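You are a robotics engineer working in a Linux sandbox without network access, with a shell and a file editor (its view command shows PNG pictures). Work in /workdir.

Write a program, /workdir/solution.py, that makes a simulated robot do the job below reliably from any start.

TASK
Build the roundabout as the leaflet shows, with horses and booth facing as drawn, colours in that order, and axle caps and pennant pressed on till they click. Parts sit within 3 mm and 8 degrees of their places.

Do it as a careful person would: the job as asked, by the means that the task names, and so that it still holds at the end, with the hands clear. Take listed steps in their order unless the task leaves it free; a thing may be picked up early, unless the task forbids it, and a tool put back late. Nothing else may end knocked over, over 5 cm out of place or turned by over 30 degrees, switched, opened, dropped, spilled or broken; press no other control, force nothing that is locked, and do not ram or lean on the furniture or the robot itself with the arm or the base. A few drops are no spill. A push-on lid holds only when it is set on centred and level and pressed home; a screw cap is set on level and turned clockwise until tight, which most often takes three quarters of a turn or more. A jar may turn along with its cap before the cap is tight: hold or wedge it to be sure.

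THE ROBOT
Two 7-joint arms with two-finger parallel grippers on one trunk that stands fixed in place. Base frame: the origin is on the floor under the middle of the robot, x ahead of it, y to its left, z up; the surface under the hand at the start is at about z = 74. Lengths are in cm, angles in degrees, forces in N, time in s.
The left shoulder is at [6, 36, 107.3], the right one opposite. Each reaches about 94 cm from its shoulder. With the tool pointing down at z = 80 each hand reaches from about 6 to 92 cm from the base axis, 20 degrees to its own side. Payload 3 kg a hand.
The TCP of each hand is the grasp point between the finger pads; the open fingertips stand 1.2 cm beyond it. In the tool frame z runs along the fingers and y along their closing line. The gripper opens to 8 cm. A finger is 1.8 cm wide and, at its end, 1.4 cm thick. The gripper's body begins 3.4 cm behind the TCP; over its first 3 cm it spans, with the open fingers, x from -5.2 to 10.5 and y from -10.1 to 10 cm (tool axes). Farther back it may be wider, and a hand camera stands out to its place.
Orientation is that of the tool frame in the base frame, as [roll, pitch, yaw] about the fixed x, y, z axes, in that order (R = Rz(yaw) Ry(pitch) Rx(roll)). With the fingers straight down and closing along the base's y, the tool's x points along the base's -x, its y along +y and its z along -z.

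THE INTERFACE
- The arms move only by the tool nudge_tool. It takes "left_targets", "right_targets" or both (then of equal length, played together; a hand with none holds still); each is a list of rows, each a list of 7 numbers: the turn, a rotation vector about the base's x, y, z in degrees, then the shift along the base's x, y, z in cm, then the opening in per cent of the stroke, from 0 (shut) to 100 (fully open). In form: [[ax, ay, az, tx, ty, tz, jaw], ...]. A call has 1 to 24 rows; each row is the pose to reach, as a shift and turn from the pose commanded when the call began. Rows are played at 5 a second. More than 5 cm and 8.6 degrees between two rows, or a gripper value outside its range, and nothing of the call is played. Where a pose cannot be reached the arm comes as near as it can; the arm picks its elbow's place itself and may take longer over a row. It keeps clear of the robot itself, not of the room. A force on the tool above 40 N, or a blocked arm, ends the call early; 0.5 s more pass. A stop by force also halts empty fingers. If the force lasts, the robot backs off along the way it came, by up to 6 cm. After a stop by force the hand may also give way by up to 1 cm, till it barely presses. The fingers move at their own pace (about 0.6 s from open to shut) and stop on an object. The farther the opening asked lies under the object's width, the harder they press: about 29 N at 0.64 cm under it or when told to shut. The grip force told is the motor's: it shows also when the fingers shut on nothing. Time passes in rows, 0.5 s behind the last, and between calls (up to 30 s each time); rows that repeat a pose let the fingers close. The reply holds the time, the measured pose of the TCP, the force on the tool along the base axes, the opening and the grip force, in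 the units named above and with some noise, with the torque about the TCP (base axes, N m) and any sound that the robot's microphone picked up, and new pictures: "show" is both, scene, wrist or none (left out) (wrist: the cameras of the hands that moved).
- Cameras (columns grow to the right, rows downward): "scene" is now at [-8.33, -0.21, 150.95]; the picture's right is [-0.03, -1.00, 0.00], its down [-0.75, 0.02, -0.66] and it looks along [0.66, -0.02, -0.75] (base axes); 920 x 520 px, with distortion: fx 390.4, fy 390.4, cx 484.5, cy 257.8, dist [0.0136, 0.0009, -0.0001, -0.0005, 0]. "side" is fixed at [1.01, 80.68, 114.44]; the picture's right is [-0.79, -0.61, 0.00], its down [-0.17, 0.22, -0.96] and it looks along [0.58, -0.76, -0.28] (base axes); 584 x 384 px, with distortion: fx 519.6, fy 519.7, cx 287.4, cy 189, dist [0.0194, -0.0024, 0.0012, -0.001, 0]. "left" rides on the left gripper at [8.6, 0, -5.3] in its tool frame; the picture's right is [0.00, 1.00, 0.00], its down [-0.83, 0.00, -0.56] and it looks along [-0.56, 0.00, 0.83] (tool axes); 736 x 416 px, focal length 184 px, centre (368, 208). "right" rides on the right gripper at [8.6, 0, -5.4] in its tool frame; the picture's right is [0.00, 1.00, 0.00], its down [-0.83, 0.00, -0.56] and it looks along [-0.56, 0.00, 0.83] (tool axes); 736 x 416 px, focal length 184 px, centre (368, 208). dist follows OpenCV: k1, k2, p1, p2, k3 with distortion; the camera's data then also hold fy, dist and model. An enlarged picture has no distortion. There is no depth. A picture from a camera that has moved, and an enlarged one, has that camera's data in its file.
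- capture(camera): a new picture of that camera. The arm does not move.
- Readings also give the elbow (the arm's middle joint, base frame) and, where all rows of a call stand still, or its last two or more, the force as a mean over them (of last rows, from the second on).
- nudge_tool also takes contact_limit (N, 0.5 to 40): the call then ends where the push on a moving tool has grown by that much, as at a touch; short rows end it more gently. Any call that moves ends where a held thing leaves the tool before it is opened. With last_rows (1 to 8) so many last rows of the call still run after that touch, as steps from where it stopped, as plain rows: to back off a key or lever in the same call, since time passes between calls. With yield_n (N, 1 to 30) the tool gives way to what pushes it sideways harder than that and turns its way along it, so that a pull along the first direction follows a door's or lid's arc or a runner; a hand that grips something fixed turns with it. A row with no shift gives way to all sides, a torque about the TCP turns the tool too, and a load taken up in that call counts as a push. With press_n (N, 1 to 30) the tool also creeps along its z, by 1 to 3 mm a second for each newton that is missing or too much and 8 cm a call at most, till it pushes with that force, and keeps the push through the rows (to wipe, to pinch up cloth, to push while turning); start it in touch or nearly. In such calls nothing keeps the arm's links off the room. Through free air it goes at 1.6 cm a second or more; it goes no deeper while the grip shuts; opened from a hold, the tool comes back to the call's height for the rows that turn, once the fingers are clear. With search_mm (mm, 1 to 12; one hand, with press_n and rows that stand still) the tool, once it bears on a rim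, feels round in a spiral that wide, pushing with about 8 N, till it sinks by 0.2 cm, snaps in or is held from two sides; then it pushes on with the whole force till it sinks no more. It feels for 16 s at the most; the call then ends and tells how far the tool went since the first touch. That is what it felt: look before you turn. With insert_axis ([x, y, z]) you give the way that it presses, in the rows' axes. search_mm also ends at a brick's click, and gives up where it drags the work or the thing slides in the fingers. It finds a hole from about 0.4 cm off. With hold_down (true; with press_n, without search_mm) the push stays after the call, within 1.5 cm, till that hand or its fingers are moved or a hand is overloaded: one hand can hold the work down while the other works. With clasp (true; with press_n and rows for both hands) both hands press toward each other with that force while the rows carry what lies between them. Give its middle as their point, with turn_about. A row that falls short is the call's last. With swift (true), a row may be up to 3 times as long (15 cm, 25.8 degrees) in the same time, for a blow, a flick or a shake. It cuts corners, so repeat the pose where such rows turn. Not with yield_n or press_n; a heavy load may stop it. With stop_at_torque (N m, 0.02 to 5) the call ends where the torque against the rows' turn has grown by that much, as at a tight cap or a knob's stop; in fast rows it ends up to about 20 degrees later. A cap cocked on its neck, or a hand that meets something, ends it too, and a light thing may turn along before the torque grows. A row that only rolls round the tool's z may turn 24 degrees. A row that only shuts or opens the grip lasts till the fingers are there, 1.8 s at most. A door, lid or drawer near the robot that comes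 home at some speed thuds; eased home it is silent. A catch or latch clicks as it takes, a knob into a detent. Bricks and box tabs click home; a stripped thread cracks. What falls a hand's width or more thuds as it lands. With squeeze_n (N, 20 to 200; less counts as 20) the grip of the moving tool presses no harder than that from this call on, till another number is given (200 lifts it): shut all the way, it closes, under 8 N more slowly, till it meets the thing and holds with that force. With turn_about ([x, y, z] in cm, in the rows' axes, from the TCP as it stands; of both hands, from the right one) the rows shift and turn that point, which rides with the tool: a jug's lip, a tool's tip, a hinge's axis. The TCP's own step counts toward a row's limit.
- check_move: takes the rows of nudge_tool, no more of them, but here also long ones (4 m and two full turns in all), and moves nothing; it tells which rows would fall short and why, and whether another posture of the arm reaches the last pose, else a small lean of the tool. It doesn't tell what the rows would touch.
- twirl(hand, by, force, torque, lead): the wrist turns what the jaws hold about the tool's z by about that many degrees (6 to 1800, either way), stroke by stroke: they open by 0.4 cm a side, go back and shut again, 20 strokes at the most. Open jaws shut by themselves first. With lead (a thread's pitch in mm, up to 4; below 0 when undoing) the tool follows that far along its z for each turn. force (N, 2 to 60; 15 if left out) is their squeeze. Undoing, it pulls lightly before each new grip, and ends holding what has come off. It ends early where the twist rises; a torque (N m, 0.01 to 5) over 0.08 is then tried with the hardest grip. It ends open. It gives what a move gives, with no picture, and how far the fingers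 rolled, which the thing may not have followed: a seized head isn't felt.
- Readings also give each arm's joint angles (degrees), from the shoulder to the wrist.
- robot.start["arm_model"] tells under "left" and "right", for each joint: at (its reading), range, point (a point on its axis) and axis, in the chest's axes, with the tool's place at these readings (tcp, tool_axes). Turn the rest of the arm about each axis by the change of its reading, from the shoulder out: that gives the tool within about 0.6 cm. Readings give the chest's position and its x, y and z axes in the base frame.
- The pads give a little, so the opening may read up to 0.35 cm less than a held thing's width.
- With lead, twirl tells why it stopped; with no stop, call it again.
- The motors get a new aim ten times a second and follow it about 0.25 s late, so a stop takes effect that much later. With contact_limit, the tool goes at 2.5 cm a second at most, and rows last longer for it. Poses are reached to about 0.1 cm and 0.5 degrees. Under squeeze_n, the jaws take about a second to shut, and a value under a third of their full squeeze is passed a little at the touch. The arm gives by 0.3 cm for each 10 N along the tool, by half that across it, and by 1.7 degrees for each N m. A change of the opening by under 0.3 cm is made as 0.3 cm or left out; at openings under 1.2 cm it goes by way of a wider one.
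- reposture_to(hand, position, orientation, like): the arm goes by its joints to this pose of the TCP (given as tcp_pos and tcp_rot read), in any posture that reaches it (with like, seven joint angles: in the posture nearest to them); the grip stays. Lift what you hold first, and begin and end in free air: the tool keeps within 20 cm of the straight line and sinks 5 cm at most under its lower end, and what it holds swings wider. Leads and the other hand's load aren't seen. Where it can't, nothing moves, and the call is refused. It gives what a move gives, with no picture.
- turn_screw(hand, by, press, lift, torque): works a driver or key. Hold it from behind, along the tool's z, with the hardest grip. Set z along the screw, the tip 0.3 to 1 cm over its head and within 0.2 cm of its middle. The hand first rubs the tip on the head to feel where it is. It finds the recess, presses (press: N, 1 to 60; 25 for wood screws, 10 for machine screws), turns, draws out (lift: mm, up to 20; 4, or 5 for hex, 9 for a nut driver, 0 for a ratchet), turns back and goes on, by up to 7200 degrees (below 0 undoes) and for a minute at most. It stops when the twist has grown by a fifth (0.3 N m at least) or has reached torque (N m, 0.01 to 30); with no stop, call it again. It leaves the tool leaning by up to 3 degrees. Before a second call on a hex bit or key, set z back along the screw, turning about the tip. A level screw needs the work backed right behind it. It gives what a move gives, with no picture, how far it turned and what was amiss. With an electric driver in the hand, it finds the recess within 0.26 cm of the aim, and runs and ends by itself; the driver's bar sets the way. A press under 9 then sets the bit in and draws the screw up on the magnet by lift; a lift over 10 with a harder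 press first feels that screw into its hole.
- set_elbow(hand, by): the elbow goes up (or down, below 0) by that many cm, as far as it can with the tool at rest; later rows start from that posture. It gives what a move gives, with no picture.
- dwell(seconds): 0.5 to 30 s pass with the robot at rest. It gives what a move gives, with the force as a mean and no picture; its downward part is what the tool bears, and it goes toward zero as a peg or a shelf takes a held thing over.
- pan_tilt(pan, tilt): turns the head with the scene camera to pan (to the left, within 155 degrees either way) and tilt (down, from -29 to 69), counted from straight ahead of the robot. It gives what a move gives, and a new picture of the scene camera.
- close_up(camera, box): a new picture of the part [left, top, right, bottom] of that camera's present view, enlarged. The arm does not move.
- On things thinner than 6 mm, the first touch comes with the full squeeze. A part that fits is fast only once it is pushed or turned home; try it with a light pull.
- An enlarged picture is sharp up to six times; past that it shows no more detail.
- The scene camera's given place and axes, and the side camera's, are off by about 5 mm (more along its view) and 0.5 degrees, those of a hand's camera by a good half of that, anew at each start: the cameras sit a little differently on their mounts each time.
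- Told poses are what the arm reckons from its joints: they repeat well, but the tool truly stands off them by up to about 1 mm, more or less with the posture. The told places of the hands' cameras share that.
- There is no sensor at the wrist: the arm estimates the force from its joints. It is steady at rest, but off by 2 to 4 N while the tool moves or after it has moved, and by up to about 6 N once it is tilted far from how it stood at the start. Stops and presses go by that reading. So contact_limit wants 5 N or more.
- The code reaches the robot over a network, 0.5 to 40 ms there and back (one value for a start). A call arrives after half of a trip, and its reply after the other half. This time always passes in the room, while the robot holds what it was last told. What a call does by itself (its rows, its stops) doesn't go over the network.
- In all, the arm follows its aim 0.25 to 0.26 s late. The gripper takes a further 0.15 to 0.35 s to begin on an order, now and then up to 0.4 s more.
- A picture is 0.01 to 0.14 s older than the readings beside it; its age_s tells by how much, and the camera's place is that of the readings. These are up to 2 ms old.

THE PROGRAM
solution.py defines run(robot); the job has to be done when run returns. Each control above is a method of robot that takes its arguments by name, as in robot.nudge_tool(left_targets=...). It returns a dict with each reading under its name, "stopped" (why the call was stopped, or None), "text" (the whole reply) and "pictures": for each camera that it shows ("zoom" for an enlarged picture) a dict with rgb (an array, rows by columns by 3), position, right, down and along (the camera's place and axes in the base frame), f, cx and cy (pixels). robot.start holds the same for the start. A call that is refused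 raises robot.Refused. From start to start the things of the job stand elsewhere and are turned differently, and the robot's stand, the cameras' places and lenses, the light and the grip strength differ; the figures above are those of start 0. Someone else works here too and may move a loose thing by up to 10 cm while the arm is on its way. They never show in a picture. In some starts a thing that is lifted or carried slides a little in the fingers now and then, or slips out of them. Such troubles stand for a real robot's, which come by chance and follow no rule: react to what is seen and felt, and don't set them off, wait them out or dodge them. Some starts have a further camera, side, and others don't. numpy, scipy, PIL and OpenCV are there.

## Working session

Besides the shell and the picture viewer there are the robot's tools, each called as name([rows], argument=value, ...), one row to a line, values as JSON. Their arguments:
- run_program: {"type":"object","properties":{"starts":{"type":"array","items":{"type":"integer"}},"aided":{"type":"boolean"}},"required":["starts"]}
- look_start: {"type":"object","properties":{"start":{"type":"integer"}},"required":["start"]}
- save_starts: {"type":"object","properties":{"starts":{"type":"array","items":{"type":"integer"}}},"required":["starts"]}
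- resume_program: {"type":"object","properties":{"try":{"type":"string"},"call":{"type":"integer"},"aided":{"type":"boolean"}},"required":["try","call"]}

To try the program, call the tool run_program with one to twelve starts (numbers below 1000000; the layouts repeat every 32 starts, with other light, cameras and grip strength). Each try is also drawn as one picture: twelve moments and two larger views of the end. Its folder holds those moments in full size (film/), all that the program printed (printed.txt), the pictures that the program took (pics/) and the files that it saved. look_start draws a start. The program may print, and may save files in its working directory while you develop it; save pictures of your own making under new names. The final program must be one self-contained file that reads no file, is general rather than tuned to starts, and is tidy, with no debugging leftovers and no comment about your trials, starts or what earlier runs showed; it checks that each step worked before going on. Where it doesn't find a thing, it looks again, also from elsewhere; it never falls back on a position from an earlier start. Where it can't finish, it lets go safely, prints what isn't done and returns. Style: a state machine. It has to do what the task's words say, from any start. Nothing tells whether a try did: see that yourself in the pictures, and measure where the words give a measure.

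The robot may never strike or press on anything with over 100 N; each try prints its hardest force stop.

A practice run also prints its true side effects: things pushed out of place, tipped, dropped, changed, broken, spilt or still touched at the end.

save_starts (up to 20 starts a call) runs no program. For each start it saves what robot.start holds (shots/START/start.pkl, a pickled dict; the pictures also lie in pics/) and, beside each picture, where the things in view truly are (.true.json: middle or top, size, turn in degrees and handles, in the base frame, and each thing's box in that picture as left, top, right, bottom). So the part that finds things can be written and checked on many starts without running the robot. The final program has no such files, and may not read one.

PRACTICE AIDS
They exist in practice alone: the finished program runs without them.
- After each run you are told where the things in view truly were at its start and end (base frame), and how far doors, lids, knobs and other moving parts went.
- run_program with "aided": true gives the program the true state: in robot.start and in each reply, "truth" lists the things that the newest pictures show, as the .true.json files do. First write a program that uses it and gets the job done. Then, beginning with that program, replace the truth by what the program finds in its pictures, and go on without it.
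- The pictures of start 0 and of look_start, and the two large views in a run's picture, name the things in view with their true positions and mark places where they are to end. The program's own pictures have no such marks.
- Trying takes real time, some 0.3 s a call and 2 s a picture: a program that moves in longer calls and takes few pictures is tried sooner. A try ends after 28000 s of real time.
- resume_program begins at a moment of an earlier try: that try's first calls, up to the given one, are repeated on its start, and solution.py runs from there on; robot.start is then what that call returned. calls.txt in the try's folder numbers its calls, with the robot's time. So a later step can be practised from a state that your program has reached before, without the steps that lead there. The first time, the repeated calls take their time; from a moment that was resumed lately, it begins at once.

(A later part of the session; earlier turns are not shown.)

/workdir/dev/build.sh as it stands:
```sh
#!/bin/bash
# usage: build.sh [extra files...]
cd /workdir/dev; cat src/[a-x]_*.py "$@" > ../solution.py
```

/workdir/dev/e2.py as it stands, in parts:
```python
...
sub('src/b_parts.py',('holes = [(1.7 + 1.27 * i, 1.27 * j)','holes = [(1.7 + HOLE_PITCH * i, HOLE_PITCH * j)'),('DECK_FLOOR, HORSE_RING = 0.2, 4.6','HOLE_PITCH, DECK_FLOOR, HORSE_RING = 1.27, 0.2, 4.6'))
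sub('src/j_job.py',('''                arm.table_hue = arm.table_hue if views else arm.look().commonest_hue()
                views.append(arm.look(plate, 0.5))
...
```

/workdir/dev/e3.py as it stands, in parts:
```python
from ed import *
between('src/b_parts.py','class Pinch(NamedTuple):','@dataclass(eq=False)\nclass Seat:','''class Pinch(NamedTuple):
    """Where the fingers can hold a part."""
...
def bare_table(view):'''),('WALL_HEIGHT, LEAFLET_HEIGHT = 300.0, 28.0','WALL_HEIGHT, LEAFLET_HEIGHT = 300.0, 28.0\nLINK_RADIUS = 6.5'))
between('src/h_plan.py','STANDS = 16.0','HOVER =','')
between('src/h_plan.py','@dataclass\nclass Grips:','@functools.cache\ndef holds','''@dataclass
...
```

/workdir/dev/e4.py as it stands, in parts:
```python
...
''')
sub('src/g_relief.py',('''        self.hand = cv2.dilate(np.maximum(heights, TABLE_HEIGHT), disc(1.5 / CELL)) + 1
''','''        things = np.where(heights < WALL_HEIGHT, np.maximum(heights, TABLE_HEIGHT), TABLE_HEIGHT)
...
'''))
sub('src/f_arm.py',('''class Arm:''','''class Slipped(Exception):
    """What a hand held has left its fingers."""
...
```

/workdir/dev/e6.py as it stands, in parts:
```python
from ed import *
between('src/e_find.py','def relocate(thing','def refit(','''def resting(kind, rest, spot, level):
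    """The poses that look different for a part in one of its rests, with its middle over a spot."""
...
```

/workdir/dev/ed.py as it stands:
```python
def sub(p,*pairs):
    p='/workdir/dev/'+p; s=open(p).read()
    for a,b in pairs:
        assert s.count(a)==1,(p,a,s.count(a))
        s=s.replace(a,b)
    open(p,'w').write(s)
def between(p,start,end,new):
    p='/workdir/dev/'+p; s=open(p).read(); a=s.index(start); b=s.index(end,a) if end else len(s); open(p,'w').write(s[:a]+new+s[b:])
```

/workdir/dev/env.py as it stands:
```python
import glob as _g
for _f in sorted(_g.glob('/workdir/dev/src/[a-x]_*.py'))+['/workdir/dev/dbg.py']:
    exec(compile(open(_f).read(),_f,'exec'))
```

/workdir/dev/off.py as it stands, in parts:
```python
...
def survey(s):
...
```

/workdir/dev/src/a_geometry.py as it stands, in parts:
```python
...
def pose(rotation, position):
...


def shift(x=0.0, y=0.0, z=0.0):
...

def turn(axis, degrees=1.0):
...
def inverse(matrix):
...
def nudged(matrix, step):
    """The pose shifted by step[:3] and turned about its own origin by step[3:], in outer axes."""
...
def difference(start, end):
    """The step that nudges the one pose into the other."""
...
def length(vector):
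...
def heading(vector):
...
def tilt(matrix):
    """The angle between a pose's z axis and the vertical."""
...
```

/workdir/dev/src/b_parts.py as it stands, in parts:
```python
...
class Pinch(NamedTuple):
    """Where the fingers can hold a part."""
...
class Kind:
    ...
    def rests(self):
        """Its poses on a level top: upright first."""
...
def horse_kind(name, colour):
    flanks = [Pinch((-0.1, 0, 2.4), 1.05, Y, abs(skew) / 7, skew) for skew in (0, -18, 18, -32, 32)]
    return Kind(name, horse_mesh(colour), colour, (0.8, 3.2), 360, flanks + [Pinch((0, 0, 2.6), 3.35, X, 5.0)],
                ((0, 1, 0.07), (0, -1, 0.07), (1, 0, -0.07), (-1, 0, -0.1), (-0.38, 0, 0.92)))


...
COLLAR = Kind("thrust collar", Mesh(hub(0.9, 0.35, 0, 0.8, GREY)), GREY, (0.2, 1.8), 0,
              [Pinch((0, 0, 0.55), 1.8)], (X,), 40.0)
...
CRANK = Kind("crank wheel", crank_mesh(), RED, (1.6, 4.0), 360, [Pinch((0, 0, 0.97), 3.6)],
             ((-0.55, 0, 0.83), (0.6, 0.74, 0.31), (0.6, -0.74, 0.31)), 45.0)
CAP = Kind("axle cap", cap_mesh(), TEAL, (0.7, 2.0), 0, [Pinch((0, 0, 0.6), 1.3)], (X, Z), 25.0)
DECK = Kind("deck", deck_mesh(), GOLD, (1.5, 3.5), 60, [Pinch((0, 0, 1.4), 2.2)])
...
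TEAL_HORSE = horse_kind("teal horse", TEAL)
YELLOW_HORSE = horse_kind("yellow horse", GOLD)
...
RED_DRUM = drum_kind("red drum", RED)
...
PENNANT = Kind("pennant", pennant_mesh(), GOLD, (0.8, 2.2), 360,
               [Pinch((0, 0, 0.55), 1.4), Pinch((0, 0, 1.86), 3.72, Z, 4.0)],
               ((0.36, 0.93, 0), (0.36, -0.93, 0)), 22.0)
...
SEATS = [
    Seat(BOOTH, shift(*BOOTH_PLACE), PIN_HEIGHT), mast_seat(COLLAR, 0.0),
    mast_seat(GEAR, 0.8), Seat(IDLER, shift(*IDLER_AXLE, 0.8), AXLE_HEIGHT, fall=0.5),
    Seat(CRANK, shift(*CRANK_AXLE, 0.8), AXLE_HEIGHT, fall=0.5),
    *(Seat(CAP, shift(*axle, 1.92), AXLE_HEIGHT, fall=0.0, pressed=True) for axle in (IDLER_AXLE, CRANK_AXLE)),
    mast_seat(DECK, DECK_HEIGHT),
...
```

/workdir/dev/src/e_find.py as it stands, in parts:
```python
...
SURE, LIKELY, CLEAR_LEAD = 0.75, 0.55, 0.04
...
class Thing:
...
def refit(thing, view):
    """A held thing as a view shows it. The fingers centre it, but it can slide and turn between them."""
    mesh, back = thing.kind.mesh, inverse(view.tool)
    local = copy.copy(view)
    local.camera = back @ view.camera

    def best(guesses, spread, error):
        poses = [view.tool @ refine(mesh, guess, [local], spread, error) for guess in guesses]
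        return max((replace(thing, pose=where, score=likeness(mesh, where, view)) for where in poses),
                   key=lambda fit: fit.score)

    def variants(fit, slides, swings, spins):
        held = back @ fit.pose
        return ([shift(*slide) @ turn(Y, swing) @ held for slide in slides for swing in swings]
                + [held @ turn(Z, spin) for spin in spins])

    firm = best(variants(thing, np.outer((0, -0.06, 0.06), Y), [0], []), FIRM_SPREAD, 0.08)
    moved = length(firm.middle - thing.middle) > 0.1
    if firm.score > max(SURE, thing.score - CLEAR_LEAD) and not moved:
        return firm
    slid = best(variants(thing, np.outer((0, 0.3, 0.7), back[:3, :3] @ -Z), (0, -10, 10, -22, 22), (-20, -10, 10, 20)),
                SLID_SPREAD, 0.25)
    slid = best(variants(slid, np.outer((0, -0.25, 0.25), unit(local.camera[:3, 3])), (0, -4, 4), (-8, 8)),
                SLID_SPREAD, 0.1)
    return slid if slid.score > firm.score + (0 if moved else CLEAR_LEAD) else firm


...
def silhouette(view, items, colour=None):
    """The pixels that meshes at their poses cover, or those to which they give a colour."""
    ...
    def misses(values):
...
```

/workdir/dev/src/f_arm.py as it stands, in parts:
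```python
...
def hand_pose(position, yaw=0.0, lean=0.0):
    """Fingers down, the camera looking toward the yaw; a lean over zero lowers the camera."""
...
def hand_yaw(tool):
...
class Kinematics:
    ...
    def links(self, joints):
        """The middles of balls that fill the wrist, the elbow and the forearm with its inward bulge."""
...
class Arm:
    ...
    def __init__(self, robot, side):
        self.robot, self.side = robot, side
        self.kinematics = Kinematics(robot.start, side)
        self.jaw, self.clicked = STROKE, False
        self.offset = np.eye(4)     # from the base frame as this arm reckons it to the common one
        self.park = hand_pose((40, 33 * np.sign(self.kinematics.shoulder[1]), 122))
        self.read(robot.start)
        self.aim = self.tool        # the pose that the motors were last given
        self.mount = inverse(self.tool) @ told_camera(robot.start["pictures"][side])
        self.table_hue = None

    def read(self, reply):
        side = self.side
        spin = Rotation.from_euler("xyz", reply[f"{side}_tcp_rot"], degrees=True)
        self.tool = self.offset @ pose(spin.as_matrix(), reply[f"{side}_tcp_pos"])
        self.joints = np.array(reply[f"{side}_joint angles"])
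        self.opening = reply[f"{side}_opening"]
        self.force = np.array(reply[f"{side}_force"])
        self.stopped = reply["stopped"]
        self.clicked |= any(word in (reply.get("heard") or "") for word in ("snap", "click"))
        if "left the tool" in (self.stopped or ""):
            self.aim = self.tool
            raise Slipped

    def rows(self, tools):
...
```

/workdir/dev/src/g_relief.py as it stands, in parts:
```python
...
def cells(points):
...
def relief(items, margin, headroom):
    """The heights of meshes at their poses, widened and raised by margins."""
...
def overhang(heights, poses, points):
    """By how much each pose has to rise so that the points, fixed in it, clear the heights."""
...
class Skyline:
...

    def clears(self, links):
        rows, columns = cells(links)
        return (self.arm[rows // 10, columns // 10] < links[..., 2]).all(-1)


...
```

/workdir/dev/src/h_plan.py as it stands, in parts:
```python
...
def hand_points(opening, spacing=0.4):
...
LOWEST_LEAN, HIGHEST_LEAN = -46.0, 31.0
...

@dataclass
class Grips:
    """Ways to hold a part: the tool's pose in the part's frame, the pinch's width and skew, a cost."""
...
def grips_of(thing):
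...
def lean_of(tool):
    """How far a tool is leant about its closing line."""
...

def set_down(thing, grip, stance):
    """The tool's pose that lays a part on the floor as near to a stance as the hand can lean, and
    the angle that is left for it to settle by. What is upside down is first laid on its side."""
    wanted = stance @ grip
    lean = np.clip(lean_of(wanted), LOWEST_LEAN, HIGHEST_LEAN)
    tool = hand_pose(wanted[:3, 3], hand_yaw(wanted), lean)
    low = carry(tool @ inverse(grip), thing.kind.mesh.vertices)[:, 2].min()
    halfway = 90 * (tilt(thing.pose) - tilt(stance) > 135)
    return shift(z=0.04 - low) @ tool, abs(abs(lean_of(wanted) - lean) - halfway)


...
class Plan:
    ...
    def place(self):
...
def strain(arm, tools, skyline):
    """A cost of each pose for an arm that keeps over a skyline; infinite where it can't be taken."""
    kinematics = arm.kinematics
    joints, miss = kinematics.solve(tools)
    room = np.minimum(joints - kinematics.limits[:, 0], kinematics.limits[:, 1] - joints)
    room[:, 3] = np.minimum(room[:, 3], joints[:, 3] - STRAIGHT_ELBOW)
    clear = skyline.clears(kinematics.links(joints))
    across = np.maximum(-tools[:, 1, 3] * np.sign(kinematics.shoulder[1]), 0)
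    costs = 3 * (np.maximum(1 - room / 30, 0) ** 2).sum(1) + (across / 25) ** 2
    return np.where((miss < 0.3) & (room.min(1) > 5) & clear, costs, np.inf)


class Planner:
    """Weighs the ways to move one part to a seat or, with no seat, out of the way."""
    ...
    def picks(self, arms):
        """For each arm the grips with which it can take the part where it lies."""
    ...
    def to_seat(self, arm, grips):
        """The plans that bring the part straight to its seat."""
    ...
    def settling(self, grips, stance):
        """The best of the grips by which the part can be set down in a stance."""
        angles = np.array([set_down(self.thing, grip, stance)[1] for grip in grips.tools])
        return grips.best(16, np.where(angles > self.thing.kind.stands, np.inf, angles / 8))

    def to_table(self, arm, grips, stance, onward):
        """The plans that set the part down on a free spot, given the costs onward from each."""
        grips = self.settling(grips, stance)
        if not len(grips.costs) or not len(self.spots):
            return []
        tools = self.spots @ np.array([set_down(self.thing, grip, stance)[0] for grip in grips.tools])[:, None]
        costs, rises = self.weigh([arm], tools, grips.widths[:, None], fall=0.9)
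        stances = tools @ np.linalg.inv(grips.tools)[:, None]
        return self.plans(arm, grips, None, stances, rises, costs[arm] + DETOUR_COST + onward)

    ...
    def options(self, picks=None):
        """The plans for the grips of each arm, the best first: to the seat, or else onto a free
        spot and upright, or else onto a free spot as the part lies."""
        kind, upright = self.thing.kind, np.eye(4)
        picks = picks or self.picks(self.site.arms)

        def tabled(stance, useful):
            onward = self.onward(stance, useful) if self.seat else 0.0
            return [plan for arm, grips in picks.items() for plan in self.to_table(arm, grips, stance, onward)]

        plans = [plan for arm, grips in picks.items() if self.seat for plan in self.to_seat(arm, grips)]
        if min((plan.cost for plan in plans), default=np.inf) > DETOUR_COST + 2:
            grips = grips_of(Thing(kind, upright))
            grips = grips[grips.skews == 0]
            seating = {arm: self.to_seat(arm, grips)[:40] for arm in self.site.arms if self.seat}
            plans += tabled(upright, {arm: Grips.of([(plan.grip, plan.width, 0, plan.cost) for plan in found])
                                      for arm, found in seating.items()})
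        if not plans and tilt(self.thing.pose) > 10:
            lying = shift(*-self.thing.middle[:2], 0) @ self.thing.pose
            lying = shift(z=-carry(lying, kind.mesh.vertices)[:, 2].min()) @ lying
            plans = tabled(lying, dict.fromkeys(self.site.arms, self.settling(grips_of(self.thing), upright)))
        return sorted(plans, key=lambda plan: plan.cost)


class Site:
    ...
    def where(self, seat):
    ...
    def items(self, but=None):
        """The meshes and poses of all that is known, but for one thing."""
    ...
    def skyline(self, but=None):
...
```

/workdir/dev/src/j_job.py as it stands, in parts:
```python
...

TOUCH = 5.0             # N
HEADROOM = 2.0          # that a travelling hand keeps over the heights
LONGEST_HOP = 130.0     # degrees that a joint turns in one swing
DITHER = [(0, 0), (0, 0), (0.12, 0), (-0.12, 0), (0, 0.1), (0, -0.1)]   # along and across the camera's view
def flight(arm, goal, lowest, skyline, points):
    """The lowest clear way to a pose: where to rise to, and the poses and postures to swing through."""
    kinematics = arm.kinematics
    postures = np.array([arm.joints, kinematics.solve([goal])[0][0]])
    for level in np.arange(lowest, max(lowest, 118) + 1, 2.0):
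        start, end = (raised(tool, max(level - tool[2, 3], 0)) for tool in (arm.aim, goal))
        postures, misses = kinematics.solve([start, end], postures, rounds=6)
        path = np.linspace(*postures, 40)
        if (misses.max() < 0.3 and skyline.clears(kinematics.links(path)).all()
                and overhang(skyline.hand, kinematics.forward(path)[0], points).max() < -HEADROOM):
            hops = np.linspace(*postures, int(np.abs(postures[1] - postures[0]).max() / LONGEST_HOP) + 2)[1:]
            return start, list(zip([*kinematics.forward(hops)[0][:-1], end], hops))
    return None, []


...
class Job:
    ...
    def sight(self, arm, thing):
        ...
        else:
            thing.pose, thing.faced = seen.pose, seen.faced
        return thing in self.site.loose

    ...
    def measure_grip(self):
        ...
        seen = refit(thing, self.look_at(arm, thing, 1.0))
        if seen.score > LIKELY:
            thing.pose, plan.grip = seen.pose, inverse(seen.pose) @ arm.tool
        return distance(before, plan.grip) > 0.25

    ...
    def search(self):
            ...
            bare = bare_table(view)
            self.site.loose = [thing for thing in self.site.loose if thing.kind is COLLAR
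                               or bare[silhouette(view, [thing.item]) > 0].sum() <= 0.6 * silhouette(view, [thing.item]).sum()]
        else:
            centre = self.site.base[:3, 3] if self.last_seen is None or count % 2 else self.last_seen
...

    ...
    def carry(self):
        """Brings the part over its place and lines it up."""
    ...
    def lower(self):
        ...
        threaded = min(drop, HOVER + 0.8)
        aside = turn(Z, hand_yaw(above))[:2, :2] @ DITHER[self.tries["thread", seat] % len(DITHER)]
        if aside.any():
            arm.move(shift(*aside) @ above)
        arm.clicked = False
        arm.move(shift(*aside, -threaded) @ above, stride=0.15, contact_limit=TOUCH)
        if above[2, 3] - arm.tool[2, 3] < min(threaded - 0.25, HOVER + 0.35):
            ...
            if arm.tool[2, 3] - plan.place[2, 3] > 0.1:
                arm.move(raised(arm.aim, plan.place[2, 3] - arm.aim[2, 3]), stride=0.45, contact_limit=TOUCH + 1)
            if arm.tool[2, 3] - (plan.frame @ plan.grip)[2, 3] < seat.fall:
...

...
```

```bash
cd /workdir/dev && python - <<'E'
from ed import *
sub('src/e_find.py',("firm.score + (0 if moved else CLEAR_LEAD) else firm","firm.score + (0.01 if moved else 0.07) else firm"),
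("max(SURE, thing.score - CLEAR_LEAD) and not moved","max(SURE, thing.score - 0.06) and not moved"))
sub('src/b_parts.py',("[Pinch((0, 0, 0.6), 1.3)], (X, Z), 25.0)","[Pinch((0, 0, 0.6), 1.3), Pinch((0, 0, 0.35), 1.3, cost=1.0)],\n           (X, Z), 25.0)"))
sub('src/f_arm.py',("""        self.aim = self.tool        # the pose that the motors were last given
""","""        self.aim = self.tool        # the pose that the motors were last given
        self.free_moves = 0         # since a stop last left that pose in doubt
"""),
("""        if "left the tool" in (self.stopped or ""):
            self.aim = self.tool
            raise Slipped
""","""        if self.stopped:
            self.aim, self.free_moves = self.tool, 0
            if "left the tool" in self.stopped:
                raise Slipped
"""),
("""                self.aim = self.tool
                return False
            self.aim = batch[-1] if way else nudged(tool, 0.25 * difference(tool, self.tool))
        return True
""","""                self.aim, self.free_moves = self.tool, 0
                return False
            self.aim = batch[-1]
        self.free_moves += 1
        self.aim = nudged(tool, difference(tool, self.tool) / min(self.free_moves, 4))
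        return True
"""))
sub('src/g_relief.py',("""    def clears(self, links):
        rows, columns = cells(links)
        return (self.arm[rows // 10, columns // 10] < links[..., 2]).all(-1)
""","""    def touches(self, links):
        rows, columns = cells(links)
        return self.arm[rows // 10, columns // 10] >= links[..., 2]
"""))
sub('src/h_plan.py',("clear = skyline.clears(kinematics.links(joints))","clear = ~skyline.touches(kinematics.links(joints)).any(1)"))
sub('src/j_job.py',("""        if (misses.max() < 0.3 and skyline.clears(kinematics.links(path)).all()
""","""        touching = skyline.touches(kinematics.links(path))
        leaving = np.logical_and.accumulate(touching[:-1])
        if (misses.max() < 0.3 and touching.sum() == leaving.sum()
"""),
("TOUCH = 5.0             # N\n","TOUCH, GUIDED = 6.0, (10.0, 14.0)   # N: at a touch; where a pin's chamfer guides a part, at first and later\n"),
("""        aside = turn(Z, hand_yaw(above))[:2, :2] @ DITHER[self.tries["thread", seat] % len(DITHER)]
""","""        attempt = self.tries["thread", seat] % len(DITHER)
        aside = turn(Z, hand_yaw(above))[:2, :2] @ DITHER[attempt]
"""),
("stride=0.15, contact_limit=TOUCH)","stride=0.15, contact_limit=GUIDED[attempt > 0])"),
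("stride=0.45, contact_limit=TOUCH + 1)","stride=0.45, contact_limit=TOUCH + 2)"),
("""        if seen.score > LIKELY:
            thing.pose, plan.grip = seen.pose, inverse(seen.pose) @ arm.tool
""","""        thing.score = seen.score
        if seen.score > LIKELY:
            thing.pose, plan.grip = seen.pose, inverse(seen.pose) @ arm.tool
"""),
("thing.pose, thing.faced = seen.pose, seen.faced","thing.pose, thing.score, thing.faced = seen.pose, seen.score, seen.faced"),
("""            self.site.loose = [thing for thing in self.site.loose if thing.kind is COLLAR
                               or bare[silhouette(view, [thing.item]) > 0].sum() <= 0.6 * silhouette(view, [thing.item]).sum()]
""","""            for thing in list(self.site.loose):
                covered = bare[silhouette(view, [thing.item]) > 0]
                if thing.kind.colour != GREY and covered.sum() > 0.6 * len(covered):
                    self.site.loose.remove(thing)
"""))
E
cat > t42.py <<'E'
from off import *
# every kind x rest: can it be brought to its seat?
site0=survey(0)
def nearest_rest(kind,T):
    down=T[:3,:3].T@-Z
    best=min(kind.rests,key=lambda r:(abs(tilt(r)-tilt(T)) if kind.pinches[0].closing is None and kind is not CRANK and kind is not PENNANT else length(r[:3,:3].T@-Z-down)))
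    R=Rotation.align_vectors([-Z],[down])[0]
    if tilt(best)<1 or tilt(best)>179: out=best.copy(); out=turn(Z,heading(T[:,0])-heading(out[:,0]))@out
    else: out=turn(Z,heading(T[:,2])-heading(best[:,2]))@best
    m=carry(T,kind.mesh.middle); return shift(*(m-carry(out,kind.mesh.middle))[:2],74)@out
seen=set(); which=int(sys.argv[1])
for n,seat in enumerate(SEATS):
    kind=seat.kind
    if kind in seen or kind in(TEAL_HORSE,YELLOW_HORSE,RED_DRUM): continue
    seen.add(kind)
    if len(seen)%2!=which: continue
    for k,rest in enumerate(kind.rests):
        if not k: continue
        site=copy.copy(site0); site.fitted={}
        for s in SEATS[:n]: site.fitted[s]=Thing(s.kind,site.where(s))
        t=Thing(kind,shift(55,-12,74)@turn(Z,50*k)@rest); site.loose=[t]; out=[f'{kind.name} rest{k} t{tilt(rest):.0f}:']
        for step in range(5):
            P=Planner(site,t,seat).options()
            if not P: out.append('NONE'); break
            p=P[0]; T=p.place@inverse(p.grip); out.append(f'w{p.width} l{lean_of(p.pick):.0f}>{lean_of(p.place):.0f} t{tilt(T):.0f}'+(' SEAT' if p.seated else ''))
            if p.seated: break
            t.pose=nearest_rest(kind,T) if tilt(T)>kind.stands+1 else shift(*T[:2,3],74)@turn(Z,heading(T[:,0]))
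        print(' | '.join(out),flush=True)
E
python -c "
from off import *
survey(0)"; (python t42.py 0 > o1.txt & python t42.py 1 > o2.txt; wait); cat o1.txt o2.txt
```

```text
detected 18 0.7373853463039644 ['pennant']
thrust collar rest1 t90: | w1.8 l-38>52 t0 SEAT
idler gear rest1 t180: | w3.64 l-46>31 t103 | w3.64 l10>-46 t89 | w3.64 l-20>31 t94 | w3.64 l-20>31 t94 | w3.64 l-20>31 t94
idler gear rest2 t145: | w3.64 l-20>31 t94 | w3.64 l10>-46 t89 | w3.64 l-20>31 t94 | w3.64 l-20>31 t94 | w3.64 l-20>31 t94
axle cap rest1 t90: | NONE
axle cap rest2 t180: | NONE
red horse rest1 t94: | NONE
red horse rest2 t94: | NONE
red horse rest3 t86: | w1.05 l-46>40 t0 SEAT
red horse rest4 t84: | w1.05 l-38>46 t0 SEAT
red horse rest5 t158: | w1.05 l-38>31 t89 | w1.05 l-38>46 t0 SEAT
pay booth rest1 t88: | w2.8 l-46>31 t11 | w2.0 l-10>-10 t0 SEAT
pay booth rest2 t88: | w2.8 l-46>31 t11 | w2.0 l-10>-10 t0 SEAT
pay booth rest3 t88: | w2.0 l-46>31 t11 | w2.8 l-10>-10 t0 SEAT
pay booth rest4 t88: | w2.0 l-46>42 t0 SEAT
pay booth rest5 t144: | w2.0 l10>-46 t88 | w2.0 l-46>31 t11 | w2.0 l-10>-10 t0 SEAT
pay booth rest6 t144: | w2.0 l-20>31 t93 | w2.0 l-46>31 t11 | w2.8 l-10>-10 t0 SEAT
large gear rest1 t180: | w7.08 l-46>31 t103 | w7.08 l-20>31 t90 | w7.08 l-20>31 t90 | w7.08 l-20>31 t90 | w7.08 l-20>31 t90
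large gear rest2 t141: | w7.08 l-20>31 t90 | w7.08 l-20>31 t90 | w7.08 l-20>31 t90 | w7.08 l-20>31 t90 | w7.08 l-20>31 t90
crank wheel rest1 t146: | w3.6 l10>-46 t90 | w3.6 l10>-46 t90 | w3.6 l10>-46 t90 | w3.6 l10>-46 t90 | w3.6 l10>-46 t90
crank wheel rest2 t108: | w3.6 l-46>31 t31 | w3.6 l-10>-10 t0 SEAT
crank wheel rest3 t108: | w3.6 l-46>31 t31 | w3.6 l-10>-10 t0 SEAT
purple drum rest1 t90: | w2.4 l-38>52 t0 SEAT
pennant rest1 t90: | w1.4 l-46>31 t13 | w1.4 l0>0 t0 SEAT
pennant rest2 t90: | w1.4 l-38>31 t21 | w1.4 l0>0 t0 SEAT
```

```bash
cd /workdir/dev && python - <<'E'
from ed import *
between('src/h_plan.py','def set_down(thing, grip, stance):','@dataclass\nclass Plan','''def set_down(mesh, grip, stance):
    """The tool's pose that lays a part on the floor as near to a stance as the hand can lean, and
    the angle that is left for it to settle by. A higher grip leaves the camera more room to lean."""
    wanted = stance @ grip
    lean = np.clip(lean_of(wanted), LOWEST_LEAN, HIGHEST_LEAN + 4.5 * max(wanted[2, 3] - 1.5, 0))
    tool = hand_pose(wanted[:3, 3], hand_yaw(wanted), lean)
    low = carry(tool @ inverse(grip), mesh.vertices)[:, 2].min()
    return shift(z=0.04 - low) @ tool, abs(lean_of(wanted) - lean)


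''')
sub('src/h_plan.py',('''        """The best of the grips by which the part can be set down in a stance."""
        angles = np.array([set_down(self.thing, grip, stance)[1] for grip in grips.tools])
        return grips.best(16, np.where(angles > self.thing.kind.stands, np.inf, angles / 8))
''','''        """The best of the grips by which the part can be set down in a stance. What is upside
        down is turned as far as the hand can."""
        kind = self.thing.kind
        limit = 108 if tilt(self.thing.pose) - tilt(stance) > 135 else kind.stands
        angles = np.array([set_down(kind.mesh, grip, stance)[1] for grip in grips.tools])
        return grips.best(16, np.where(angles > limit, np.inf, angles / 4))
'''),("""        tools = self.spots @ np.array([set_down(self.thing, grip, stance)[0] for grip in grips.tools])[:, None]
""","""        mesh = self.thing.kind.mesh
        tools = self.spots @ np.array([set_down(mesh, grip, stance)[0] for grip in grips.tools])[:, None]
"""))
E
cat > t43.py <<'E'
from off import *
site=survey(0)
for s in SEATS[:5]: site.fitted[s]=Thing(s.kind,site.where(s))
t=Thing(CAP,shift(55,-12,74)@turn(Z,50)@CAP.rests[1]); site.loose=[t]; P=Planner(site,t,SEATS[5]); print(t.middle)
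pk=P.picks(site.arms)
for a,g in pk.items(): print(a.side,collections.Counter(round(lean_of(t.pose@x)) for x in g.tools))
g=grips_of(t); h=np.maximum(P.tight,relief([t.item],.12,.06)); ov=overhang(h,t.pose@g.tools,hand_points(2.0)); print(sorted(zip([round(lean_of(t.pose@x)) for x in g.tools],ov.round(2)))[:20])
print(carry(t.pose,CAP.mesh.vertices).min(0))
E
python t43.py
```

```text
[ 55.354 -11.579  74.65 ]
left Counter({-10: 8, 0: 8, 10: 8, -20: 4, -29: 4, -38: 4, -46: 2, 20: 2})
right Counter({-10: 8, 0: 8, 10: 8, 20: 4, -20: 2, -29: 2, -38: 2, 31: 2})
[(-46, np.float64(-0.13)), (-46, np.float64(-0.13)), (-46, np.float64(-0.13)), (-46, np.float64(-0.13)), (-46, np.float64(0.04)), (-46, np.float64(0.04)), (-46, np.float64(0.04)), (-46, np.float64(0.04)), (-46, np.float64(0.25)), (-46, np.float64(0.25)), (-46, np.float64(0.25)), (-46, np.float64(0.25)), (-46, np.float64(0.53)), (-46, np.float64(0.53)), (-46, np.float64(0.53)), (-46, np.float64(0.53)), (-38, np.float64(-0.14)), (-38, np.float64(-0.14)), (-38, np.float64(-0.14)), (-38, np.float64(-0.14))]
[ 54.531 -12.389  74.   ]
```

```bash
cd /workdir/dev && cat >> t43.py <<'E'
up=np.eye(4); g=grips_of(Thing(CAP,up)); seating={a:P.to_seat(a,g)[:40] for a in site.arms}; print({a.side:len(v) for a,v in seating.items()})
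for a,g in pk.items():
    s=P.settling(g,up); print(a.side,len(s.costs),[(round(lean_of(up@x)),round(lean_of(t.pose@x))) for x in g.tools][:50], len(P.to_table(a,g,up,0.0)))
print(len(P.options()))
E
python t43.py | tail -4
```

```text
{'left': 40, 'right': 40}
left 4 [(-100, -10), (80, -10), (-90, 0), (-80, 10), (-100, -10), (90, 0), (70, -20), (-110, -20), (80, -10), (-90, 0), (61, -29), (-119, -29), (-100, -10), (80, -10), (-80, 10), (-90, 0), (52, -38), (-128, -38), (-80, 10), (-136, -46), (90, 0), (-100, -10), (90, 0), (70, -20), (-110, -20), (80, -10), (-90, 0), (61, -29), (-119, -29), (-80, 10), (52, -38), (-128, -38), (100, 10), (-70, 20), (-136, -46), (90, 0), (100, 10), (100, 10), (-70, 20), (100, 10)] 90
right 4 [(80, -10), (90, 0), (100, 10), (80, -10), (70, -20), (90, 0), (-80, 10), (61, -29), (80, -10), (-90, 0), (100, 10), (90, 0), (52, -38), (100, 10), (110, 20), (-80, 10), (80, -10), (70, -20), (-90, 0), (90, 0), (-80, 10), (61, -29), (-100, -10), (100, 10), (-90, 0), (52, -38), (110, 20), (-80, 10), (-100, -10), (-70, 20), (-90, 0), (121, 31), (-100, -10), (-70, 20), (-100, -10), (121, 31)] 88
0
```

```bash
cd /workdir/dev && python - <<'E'
from ed import *
sub('src/h_plan.py',("""            grips = grips[grips.skews == 0]
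""","""            clearance = (hand_points(0.0) @ grips.tools[:, 2, :3].T).min(0) + grips.tools[:, 2, 3]
            grips = grips[(grips.skews == 0) & (clearance > 0.13)]
"""))
sub('src/b_parts.py',("(-0.38, 0, 0.92)))","(-0.38, 0, 0.92)), 20.0)"))
E
(python t42.py 0 > o1.txt & python t42.py 1 > o2.txt; wait); cat o1.txt o2.txt
```

```text
thrust collar rest1 t90: | w1.8 l-38>52 t0 SEAT
idler gear rest1 t180: | w3.64 l-46>31 t103 | w3.64 l-46>31 t68 | w1.3 l-20>-20 t0 SEAT
idler gear rest2 t145: | w3.64 l-46>31 t68 | w1.3 l-20>-20 t0 SEAT
axle cap rest1 t90: | w1.3 l-38>31 t21 | w1.3 l-20>-20 t0 SEAT
axle cap rest2 t180: | w1.3 l-46>31 t103 | w1.3 l-46>31 t13 | w1.3 l-20>-20 t0 SEAT
red horse rest1 t94: | w3.35 l-46>37 t11 | w1.05 l-38>-38 t0 SEAT
red horse rest2 t94: | w3.35 l31>-46 t17 | w1.05 l-38>-38 t0 SEAT
red horse rest3 t86: | w1.05 l-46>40 t0 SEAT
red horse rest4 t84: | w1.05 l-38>46 t0 SEAT
red horse rest5 t158: | w1.05 l-46>32 t80 | w1.05 l-38>46 t0 SEAT
pay booth rest1 t88: | w2.8 l-46>34 t9 | w2.0 l-10>-10 t0 SEAT
pay booth rest2 t88: | w2.8 l-46>34 t9 | w2.8 l-10>-10 t0 SEAT
pay booth rest3 t88: | w2.0 l-46>34 t9 | w2.8 l-10>-10 t0 SEAT
pay booth rest4 t88: | w2.0 l-46>42 t0 SEAT
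pay booth rest5 t144: | w2.0 l-46>32 t67 | w2.0 l-46>34 t9 | w2.0 l-10>-10 t0 SEAT
pay booth rest6 t144: | w2.0 l-46>32 t67 | w2.0 l-46>42 t0 SEAT
large gear rest1 t180: | w7.08 l-46>31 t103 | w7.08 l-46>31 t64 | w1.8 l-46>-46 t0 SEAT
large gear rest2 t141: | w7.08 l37>-46 t58 | w1.8 l-46>-46 t0 SEAT
crank wheel rest1 t146: | w3.6 l-46>31 t69 | w3.6 l-10>-10 t0 SEAT
crank wheel rest2 t108: | w3.6 l-46>31 t31 | w3.6 l-10>-10 t0 SEAT
crank wheel rest3 t108: | w3.6 l37>-46 t25 | w3.6 l-10>-10 t0 SEAT
purple drum rest1 t90: | w2.4 l-38>52 t0 SEAT
pennant rest1 t90: | w1.4 l-46>31 t13 | w1.4 l0>0 t0 SEAT
pennant rest2 t90: | w1.4 l-46>31 t13 | w1.4 l0>0 t0 SEAT
```

```bash
cd /workdir/dev && ./build.sh x_dev.py && ls ../runs/022_start1 | grep -v '^[vk][0-9]' ; nproc
```

```text
calls.txt
film
film.png
log.txt
pics
printed.txt
solution.py
2
```

run_program(starts=[4,6,5,9,7,13], aided=true)

```text
start 4: the program ran to its end; ended at 963 s after 678 calls; force stops 0; side effects: none; picture: runs/024_start4/film.png
truly, at the start (base frame, cm): thrust collar middle [47.2, 17.6, 74.4], turned -161.0 degrees; large gear middle [53.2, 28.2, 75.2], turned 19.0 degrees; idler gear middle [74.9, -19.7, 74.5], turned 168.0 degrees; red crank wheel middle [51.6, -14.4, 75.5], turned -128.0 degrees; pay booth middle [57.4, -14.2, 76.1], turned 83.0 degrees; roundabout deck middle [74.2, 30.4, 75.0], turned -70.0 degrees; red horse middle [51.5, -8.5, 75.9], turned -158.0 degrees; teal horse middle [74.2, -4.2, 75.9], turned 155.0 degrees; yellow horse middle [79.6, 1.8, 75.9], turned 82.0 degrees; red horse middle [52.9, 10.0, 75.9], turned 125.0 degrees; teal horse middle [46.5, 0.4, 75.9], turned -149.0 degrees; yellow horse middle [74.6, 1.3, 75.9], turned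 1.0 degrees; purple striped drum middle [66.9, -14.4, 75.1], turned 73.0 degrees; red striped drum middle [75.9, -12.1, 75.1], turned -97.0 degrees; striped canopy middle [74.2, -35.1, 75.3], turned -179.0 degrees; axle cap middle [55.1, 18.8, 74.5], turned 75.0 degrees
truly, at the end (base frame, cm): thrust collar middle [64.6, 8.1, 76.4], turned 35.0 degrees; large gear middle [64.6, 8.0, 78.0], turned 150.0 degrees; idler gear middle [64.7, 2.6, 77.3], turned -180.0 degrees; red crank wheel middle [64.7, -0.5, 78.3], turned -90.0 degrees; pay booth middle [69.1, -0.2, 78.1], turned -89.0 degrees; roundabout deck middle [64.6, 8.1, 80.2], turned 91.0 degrees; red horse middle [69.2, 8.2, 81.3], turned 91.0 degrees; teal horse middle [62.4, 4.0, 81.3], turned -29.0 degrees; yellow horse middle [62.2, 12.0, 81.3], turned -149.0 degrees; red horse middle [60.0, 8.0, 81.3], turned -90.0 degrees; teal horse middle [66.8, 12.2, 81.3], turned 151.0 degrees; yellow horse middle [67.0, 4.1, 81.3], turned 31.0 degrees; purple striped drum middle [64.6, 8.1, 82.3], turned -150.0 degrees; red striped drum middle [64.6, 8.1, 84.5], turned -89.0 degrees; striped canopy middle [64.6, 8.1, 86.9], turned -89.0 degrees; axle cap middle [64.7, -0.5, 78.5], turned -120.0 degrees
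The roundabout is built.

start 6: the program ran to its end; ended at 931 s after 658 calls; force stops 0; side effects: none; picture: runs/024_start6/film.png
truly, at the start (base frame, cm): thrust collar middle [65.1, 26.7, 74.4], turned -79.0 degrees; large gear middle [50.4, 8.5, 75.2], turned 115.0 degrees; idler gear middle [52.6, -5.3, 74.5], turned -41.0 degrees; red crank wheel middle [66.9, -19.2, 75.5], turned 140.0 degrees; pay booth middle [85.7, -2.7, 76.1], turned 46.0 degrees; roundabout deck middle [78.8, 24.4, 75.0], turned -15.0 degrees; red horse middle [58.9, -11.9, 75.9], turned 69.0 degrees; teal horse middle [76.9, -17.9, 75.9], turned 159.0 degrees; yellow horse middle [49.2, -19.9, 75.9], turned -6.0 degrees; red horse middle [80.3, -6.8, 75.9], turned 162.0 degrees; teal horse middle [60.0, -29.3, 75.9], turned -164.0 degrees; yellow horse middle [70.0, -12.3, 75.9], turned 96.0 degrees; purple striped drum middle [59.2, -4.2, 75.1], turned -135.0 degrees; red striped drum middle [81.7, 5.1, 75.1], turned 131.0 degrees; striped canopy middle [89.0, -39.2, 75.3], turned 81.0 degrees; axle cap middle [64.7, 15.2, 74.5], turned -17.0 degrees
truly, at the end (base frame, cm): thrust collar middle [69.7, 3.0, 76.4], turned -154.0 degrees; large gear middle [69.7, 3.0, 78.0], turned -90.0 degrees; idler gear middle [69.7, -2.4, 77.3], turned 88.0 degrees; red crank wheel middle [69.7, -5.6, 78.3], turned -90.0 degrees; pay booth middle [74.1, -5.3, 78.1], turned -90.0 degrees; roundabout deck middle [69.7, 3.0, 80.2], turned -29.0 degrees; red horse middle [74.3, 3.1, 81.3], turned 91.0 degrees; teal horse middle [72.0, 7.1, 81.3], turned 150.0 degrees; yellow horse middle [72.1, -0.9, 81.3], turned 30.0 degrees; red horse middle [65.1, 2.9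, 81.3], turned -89.0 degrees; teal horse middle [67.5, -1.0, 81.3], turned -30.0 degrees; yellow horse middle [67.3, 7.0, 81.3], turned -150.0 degrees; purple striped drum middle [69.7, 3.0, 82.3], turned -90.0 degrees; red striped drum middle [69.7, 3.0, 84.5], turned -30.0 degrees; striped canopy middle [69.7, 3.0, 86.9], turned 90.0 degrees; axle cap middle [69.7, -5.6, 78.5], turned -20.0 degrees
The yellow horse slipped out of the fingers.
The roundabout is built.

start 5: the program ran to its end; ended at 782 s after 539 calls; force stops 0; side effects: none; picture: runs/024_start5/film.png
truly, at the start (base frame, cm): thrust collar middle [81.6, 13.6, 74.4], turned 8.0 degrees; large gear middle [54.5, 4.2, 75.2], turned -83.0 degrees; idler gear middle [48.8, 13.0, 74.5], turned 166.0 degrees; red crank wheel middle [66.8, -17.0, 75.5], turned 4.0 degrees; pay booth middle [77.4, -39.2, 76.1], turned -4.0 degrees; roundabout deck middle [66.4, 25.5, 75.0], turned 102.0 degrees; red horse middle [81.6, -14.5, 75.9], turned 128.0 degrees; teal horse middle [52.6, -23.2, 75.9], turned -107.0 degrees; yellow horse middle [68.6, -25.6, 75.9], turned -158.0 degrees; red horse middle [74.8, -22.7, 75.9], turned 43.0 degrees; teal horse middle [80.5, -2.2, 75.9], turned 5.0 degrees; yellow horse middle [56.7, -3.4, 75.9], turned -4.0 degrees; purple striped drum middle [76.2, -12.2, 75.1], turned -83.0 degrees; red striped drum middle [67.5, -34.9, 75.1], turned -15.0 degrees; striped canopy middle [93.0, -33.5, 75.3], turned -10.0 degrees; axle cap middle [72.0, -13.8, 74.5], turned 1.0 degrees
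truly, at the end (base frame, cm): thrust collar middle [69.7, 3.0, 76.4], turned -111.0 degrees; large gear middle [69.7, 3.0, 78.0], turned -30.0 degrees; idler gear middle [69.7, -2.5, 77.3], turned -90.0 degrees; red crank wheel middle [69.7, -5.6, 78.3], turned -90.0 degrees; pay booth middle [74.1, -5.3, 78.1], turned -90.0 degrees; roundabout deck middle [69.7, 3.0, 80.2], turned -30.0 degrees; red horse middle [65.1, 2.9, 81.3], turned -90.0 degrees; teal horse middle [72.0, 7.0, 81.3], turned 150.0 degrees; yellow horse middle [67.4, 7.0, 81.3], turned -150.0 degrees; red horse middle [74.3, 3.1, 81.3], turned 90.0 degrees; teal horse middle [67.5, -1.1, 81.3], turned -30.0 degrees; yellow horse middle [72.1, -0.9, 81.3], turned 30.0 degrees; purple striped drum middle [69.7, 3.0, 82.3], turned -30.0 degrees; red striped drum middle [69.7, 3.0, 84.5], turned -150.0 degrees; striped canopy middle [48.0, -14.1, 75.3], turned -45.0 degrees; axle cap middle [69.7, -5.6, 78.5], turned 31.0 degrees
Giving up: the model is not in sight
Not fitted: canopy, pennant

start 9: the program ran to its end; ended at 546 s after 337 calls; force stops 0; side effects: none; picture: runs/024_start9/film.png
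truly, at the start (base frame, cm): thrust collar middle [76.0, -2.9, 74.4], turned 34.0 degrees; large gear middle [48.1, 29.7, 75.2], turned -71.0 degrees; idler gear middle [73.0, -30.1, 74.5], turned 16.0 degrees; red crank wheel middle [48.2, 15.2, 75.5], turned -169.0 degrees; pay booth middle [59.9, -7.5, 76.1], turned -77.0 degrees; roundabout deck middle [74.7, 28.7, 75.0], turned 92.0 degrees; red horse middle [70.0, -35.6, 75.9], turned 179.0 degrees; teal horse middle [79.9, 7.9, 75.9], turned -147.0 degrees; yellow horse middle [57.8, -22.8, 75.9], turned -61.0 degrees; red horse middle [54.0, 13.3, 75.9], turned -123.0 degrees; teal horse middle [54.4, -9.1, 75.9], turned -165.0 degrees; yellow horse middle [67.6, -18.6, 75.9], turned -103.0 degrees; purple striped drum middle [48.6, 1.4, 75.1], turned 28.0 degrees; red striped drum middle [63.1, -16.2, 75.1], turned 146.0 degrees; striped canopy middle [91.9, -30.9, 75.3], turned -61.0 degrees; axle cap middle [66.3, -9.3, 74.5], turned -78.0 degrees
truly, at the end (base frame, cm): thrust collar middle [64.7, 8.0, 76.4], turned -40.0 degrees; large gear middle [64.7, 8.0, 78.0], turned 90.0 degrees; idler gear middle [64.7, 2.5, 77.3], turned 0.0 degrees; red crank wheel middle [64.7, -0.6, 78.3], turned -90.0 degrees; pay booth middle [69.1, -0.3, 78.1], turned -90.0 degrees; roundabout deck middle [64.7, 8.0, 80.2], turned 31.0 degrees; red horse middle [76.6, 5.3, 74.6], turned -164.0 degrees; teal horse middle [80.1, 7.9, 75.9], turned -146.0 degrees; yellow horse middle [57.8, -22.8, 75.9], turned -61.0 degrees; red horse middle [69.3, 8.1, 81.3], turned 91.0 degrees; teal horse middle [54.4, -9.1, 75.9], turned -165.0 degrees; yellow horse middle [67.6, -18.6, 75.9], turned -103.0 degrees; purple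 striped drum middle [48.6, 1.4, 75.1], turned 28.0 degrees; red striped drum middle [63.1, -16.2, 75.1], turned 146.0 degrees; striped canopy middle [91.9, -30.9, 75.3], turned -61.0 degrees; axle cap middle [64.7, -0.6, 78.5], turned -123.0 degrees
Giving up: no hand can take the red horse
Not fitted: red horse, yellow horse, yellow horse, teal horse, teal horse, purple drum, red drum, canopy, pennant

start 7: the program ran to its end; ended at 829 s after 566 calls; force stops 0; side effects: none; picture: runs/024_start7/film.png
truly, at the start (base frame, cm): thrust collar middle [79.2, 7.4, 74.4], turned -154.0 degrees; large gear middle [62.0, 33.0, 75.2], turned 84.0 degrees; idler gear middle [73.0, -9.9, 74.5], turned -98.0 degrees; red crank wheel middle [76.8, -16.9, 75.5], turned 86.0 degrees; pay booth middle [82.4, -17.9, 76.1], turned 75.0 degrees; roundabout deck middle [76.6, 25.4, 75.0], turned -36.0 degrees; red horse middle [57.2, 3.4, 75.9], turned -43.0 degrees; teal horse middle [82.6, -2.3, 75.9], turned 102.0 degrees; yellow horse middle [47.8, 1.6, 75.9], turned -146.0 degrees; red horse middle [44.3, -3.8, 75.9], turned 59.0 degrees; teal horse middle [57.4, -17.4, 75.9], turned -23.0 degrees; yellow horse middle [49.5, -12.1, 75.9], turned -170.0 degrees; purple striped drum middle [61.1, 18.7, 75.1], turned -69.0 degrees; red striped drum middle [90.8, -25.9, 75.1], turned 111.0 degrees; striped canopy middle [85.3, -37.5, 75.3], turned 33.0 degrees; axle cap middle [81.3, 12.3, 74.5], turned 153.0 degrees
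truly, at the end (base frame, cm): thrust collar middle [69.7, 8.0, 76.4], turned 162.0 degrees; large gear middle [69.7, 8.0, 78.0], turned 30.0 degrees; idler gear middle [69.7, 2.5, 77.3], turned 89.0 degrees; red crank wheel middle [69.7, -0.6, 78.3], turned -90.0 degrees; pay booth middle [74.1, -0.3, 78.1], turned -89.0 degrees; roundabout deck middle [69.7, 8.1, 80.2], turned 151.0 degrees; red horse middle [74.3, 8.2, 81.3], turned 90.0 degrees; teal horse middle [67.5, 4.0, 81.3], turned -29.0 degrees; yellow horse middle [72.1, 4.1, 81.3], turned 31.0 degrees; red horse middle [65.1, 7.9, 81.3], turned -88.0 degrees; teal horse middle [71.9, 12.1, 81.3], turned 151.0 degrees; yellow horse middle [67.2, 12.0, 81.3], turned -149.0 degrees; purple striped drum middle [69.7, 8.0, 82.3], turned 150.0 degrees; red striped drum middle [69.7, 8.0, 84.5], turned 150.0 degrees; striped canopy middle [69.7, 8.0, 86.9], turned 0.0 degrees; axle cap middle [69.7, -0.6, 78.5], turned -102.0 degrees
The roundabout is built.

start 13: the program ran to its end; ended at 977 s after 658 calls; force stops 0; side effects: none; picture: runs/024_start13/film.png
truly, at the start (base frame, cm): thrust collar middle [49.2, -5.6, 74.4], turned 132.0 degrees; large gear middle [52.9, 21.7, 75.2], turned -96.0 degrees; idler gear middle [53.8, -20.7, 74.5], turned -143.0 degrees; red crank wheel middle [65.5, -15.7, 75.5], turned 135.0 degrees; pay booth middle [74.1, -21.7, 76.1], turned -173.0 degrees; roundabout deck middle [73.6, 28.2, 75.0], turned -86.0 degrees; red horse middle [54.2, 5.0, 75.9], turned -99.0 degrees; teal horse middle [90.0, -29.2, 75.9], turned 37.0 degrees; yellow horse middle [53.4, -14.0, 75.9], turned 43.0 degrees; red horse middle [62.5, 22.6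, 75.9], turned 125.0 degrees; teal horse middle [79.8, 3.5, 75.9], turned -103.0 degrees; yellow horse middle [44.4, 9.3, 75.9], turned 92.0 degrees; purple striped drum middle [68.5, -7.1, 75.1], turned -157.0 degrees; red striped drum middle [74.8, 16.8, 75.1], turned 48.0 degrees; striped canopy middle [69.3, -38.0, 75.3], turned -150.0 degrees; axle cap middle [57.7, -13.8, 74.5], turned 74.0 degrees
truly, at the end (base frame, cm): thrust collar middle [64.7, 8.0, 76.4], turned -18.0 degrees; large gear middle [64.7, 8.0, 78.0], turned -90.0 degrees; idler gear middle [64.7, 2.5, 77.3], turned 0.0 degrees; red crank wheel middle [64.7, -0.6, 78.3], turned -89.0 degrees; pay booth middle [69.1, -0.3, 78.1], turned -90.0 degrees; roundabout deck middle [64.7, 8.0, 80.2], turned -91.0 degrees; red horse middle [69.4, 8.0, 81.3], turned 89.0 degrees; teal horse middle [67.1, 12.0, 81.3], turned 149.0 degrees; yellow horse middle [62.4, 12.0, 81.3], turned -151.0 degrees; red horse middle [60.2, 8.0, 81.3], turned -91.0 degrees; teal horse middle [62.4, 4.1, 81.3], turned -31.0 degrees; yellow horse middle [67.1, 4.1, 81.3], turned 30.0 degrees; purple striped drum middle [64.7, 8.0, 82.3], turned -90.0 degrees; red striped drum middle [64.7, 8.0, 84.5], turned -30.0 degrees; striped canopy middle [64.7, 8.0, 86.9], turned 45.0 degrees; axle cap middle [64.7, -0.6, 78.5], turned 148.0 degrees
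The roundabout is built.
```

```bash
cd /workdir/dev && python brief.py '024_start5' '024_start9' | cut -c1-190 | awk 'NR<=75'
```

```text
== 024_start5
[37] >> pay booth right seat c0.0 w2.0 pick [ 77.46 -39.22 76.32] y176 l-10 place [74.13 -5.33 78.31] y90 l-10 (0.4s)
  [47] approach->CHOOSE (1.4s)
[216] >> deck left seat c0.7 w2.2 pick [66.34 25.27 75.8 ] y-124 l-46 place [69.7 3.2 81. ] y105 l-46 (0.9s)
   #42 seat [-0. 0.03 0. -0.02 -0. -0. ] 0.57
  [360] choose->APPROACH teal horse right table c7.1 w1.05 pick [80.52 -2.23 77.07] y-177 l-10 place [ 48.05 -13.97 77.11] y30 l-10 (0.8s)
[452] >> canopy right seat c2.1 w1.8 pick [ 92.78 -33.37 77.25] y155 l-46 place [69.89 2.76 88.85] y-60 l-46 (0.4s)
   call 465 reposture_to REFUSED it found no way there; nothing moved right [ 84. -17. 95.]
   call 467 reposture_to REFUSED it found no way there; nothing moved right [ 84. -16. 102.]
   #91 seat [0. 0. 0. 0. 0. 0.] 0.00
  [477] carry->FIND_MODEL (1.6s)
  [486] find_model->CARRY (8.9s)
   #94 seat [0. 0. 0. 0. 0. 0.] 0.00
  [493] carry->FIND_MODEL (1.5s)
  [502] find_model->CARRY (9.4s)
   TRUTH call 503: thrust collar at [69.7 3. 76.4] unknown
   TRUTH call 503: large gear at [69.7 3. 78. ] unknown
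   TRUTH call 503: idler gear at [69.7 -2.5 77.3] unknown
   TRUTH call 503: red crank wheel at [69.7 -5.6 78.3] unknown
   TRUTH call 503: pay booth at [74.1 -5.3 78.1] unknown
   TRUTH call 503: roundabout deck at [69.7 3. 80.2] unknown
   TRUTH call 503: red horse at [65.1 2.9 81.3] unknown
   TRUTH call 503: red horse at [74.3 3.1 81.3] unknown
   TRUTH call 503: teal horse at [67.5 -1.1 81.3] unknown
   TRUTH call 503: yellow horse at [72.1 -0.9 81.3] unknown
   TRUTH call 503: purple striped drum at [69.7 3. 82.3] unknown
   TRUTH call 503: red striped drum at [69.7 3. 84.5] unknown
   TRUTH call 503: axle cap at [69.7 -5.6 78.5] unknown
   #97 seat [0. 0. 0. 0. 0. 0.] 0.16
  [509] carry->FIND_MODEL (1.4s)
  [518] find_model->CARRY (9.3s)
   TRUTH call 519: teal horse at [72. 7. 81.3] unknown
   TRUTH call 519: yellow horse at [67.4 7. 81.3] unknown
   #100 seat [0. 0. 0. 0. 0. 0.] 0.00
  [525] carry->FIND_MODEL (1.5s)
  [525] find_model->CARRY (0.1s)
  [537] choose->RETREAT (0.0s)
  elbow-wall 14.0 cpu 121.667991227
  snaps 2
== 024_start9
[37] >> pay booth right seat c0.0 w2.8 pick [59.78 -7.58 76.31] y12 l-10 place [69.01 -0.27 78.31] y0 l-10 (0.4s)
  [46] approach->CHOOSE (1.5s)
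[146] >> crank wheel left seat c1.3 w3.6 pick [48.14 15.21 75.64] y150 l-10 place [64.67 -0.49 78.44] y-135 l-10 (0.6s)
   #26 refit crank wheel 0.79 moved [ 0.15 0.11 -0.04 5.29 -9.31 -0.16] at [64.78 -0.44 79.28] yaw -89.8 tilt 10.6
  [164] carry->CARRY (1.5s)
[251] >> red horse right seat c0.8 w1.05 pick [ 70.2 -35.67 76.83] y-2 l-38 place [69.2 7.82 82.23] y-90 l-38 (0.6s)
   call 264 reposture_to REFUSED it found no way there; nothing moved right [69. 8. 89.]
  [273] carry->CARRY (2.3s)
   TRUTH call 286: red horse at [76.6 5.3 74.6] unknown
   #54 relocate red horse 0.20 moved [ 0.4 -0.22 0. 0. 0. -0.08] at [69.63 8.03 79.46] yaw 90.4 tilt 0.0
[288] >> red horse left seat c3.0 w1.05 SKEW-18 pick [53.93 13.36 76.83] y-140 l-38 place [69.16 8.25 82.29] y90 l-38 (0.3s)
  [313] choose->SEARCH (0.0s)
   #60 detect 1/1 [('red horse', 0.72, [76.6, 5.3], 94)]
  [327] choose->CHOOSE (17.8s)
  [331] choose->CHOOSE (17.3s)
  [335] choose->CHOOSE (17.8s)
  [335] choose->RETREAT (15.6s)
  elbow-wall 13.89 cpu 138.836734167
  snaps 2
```

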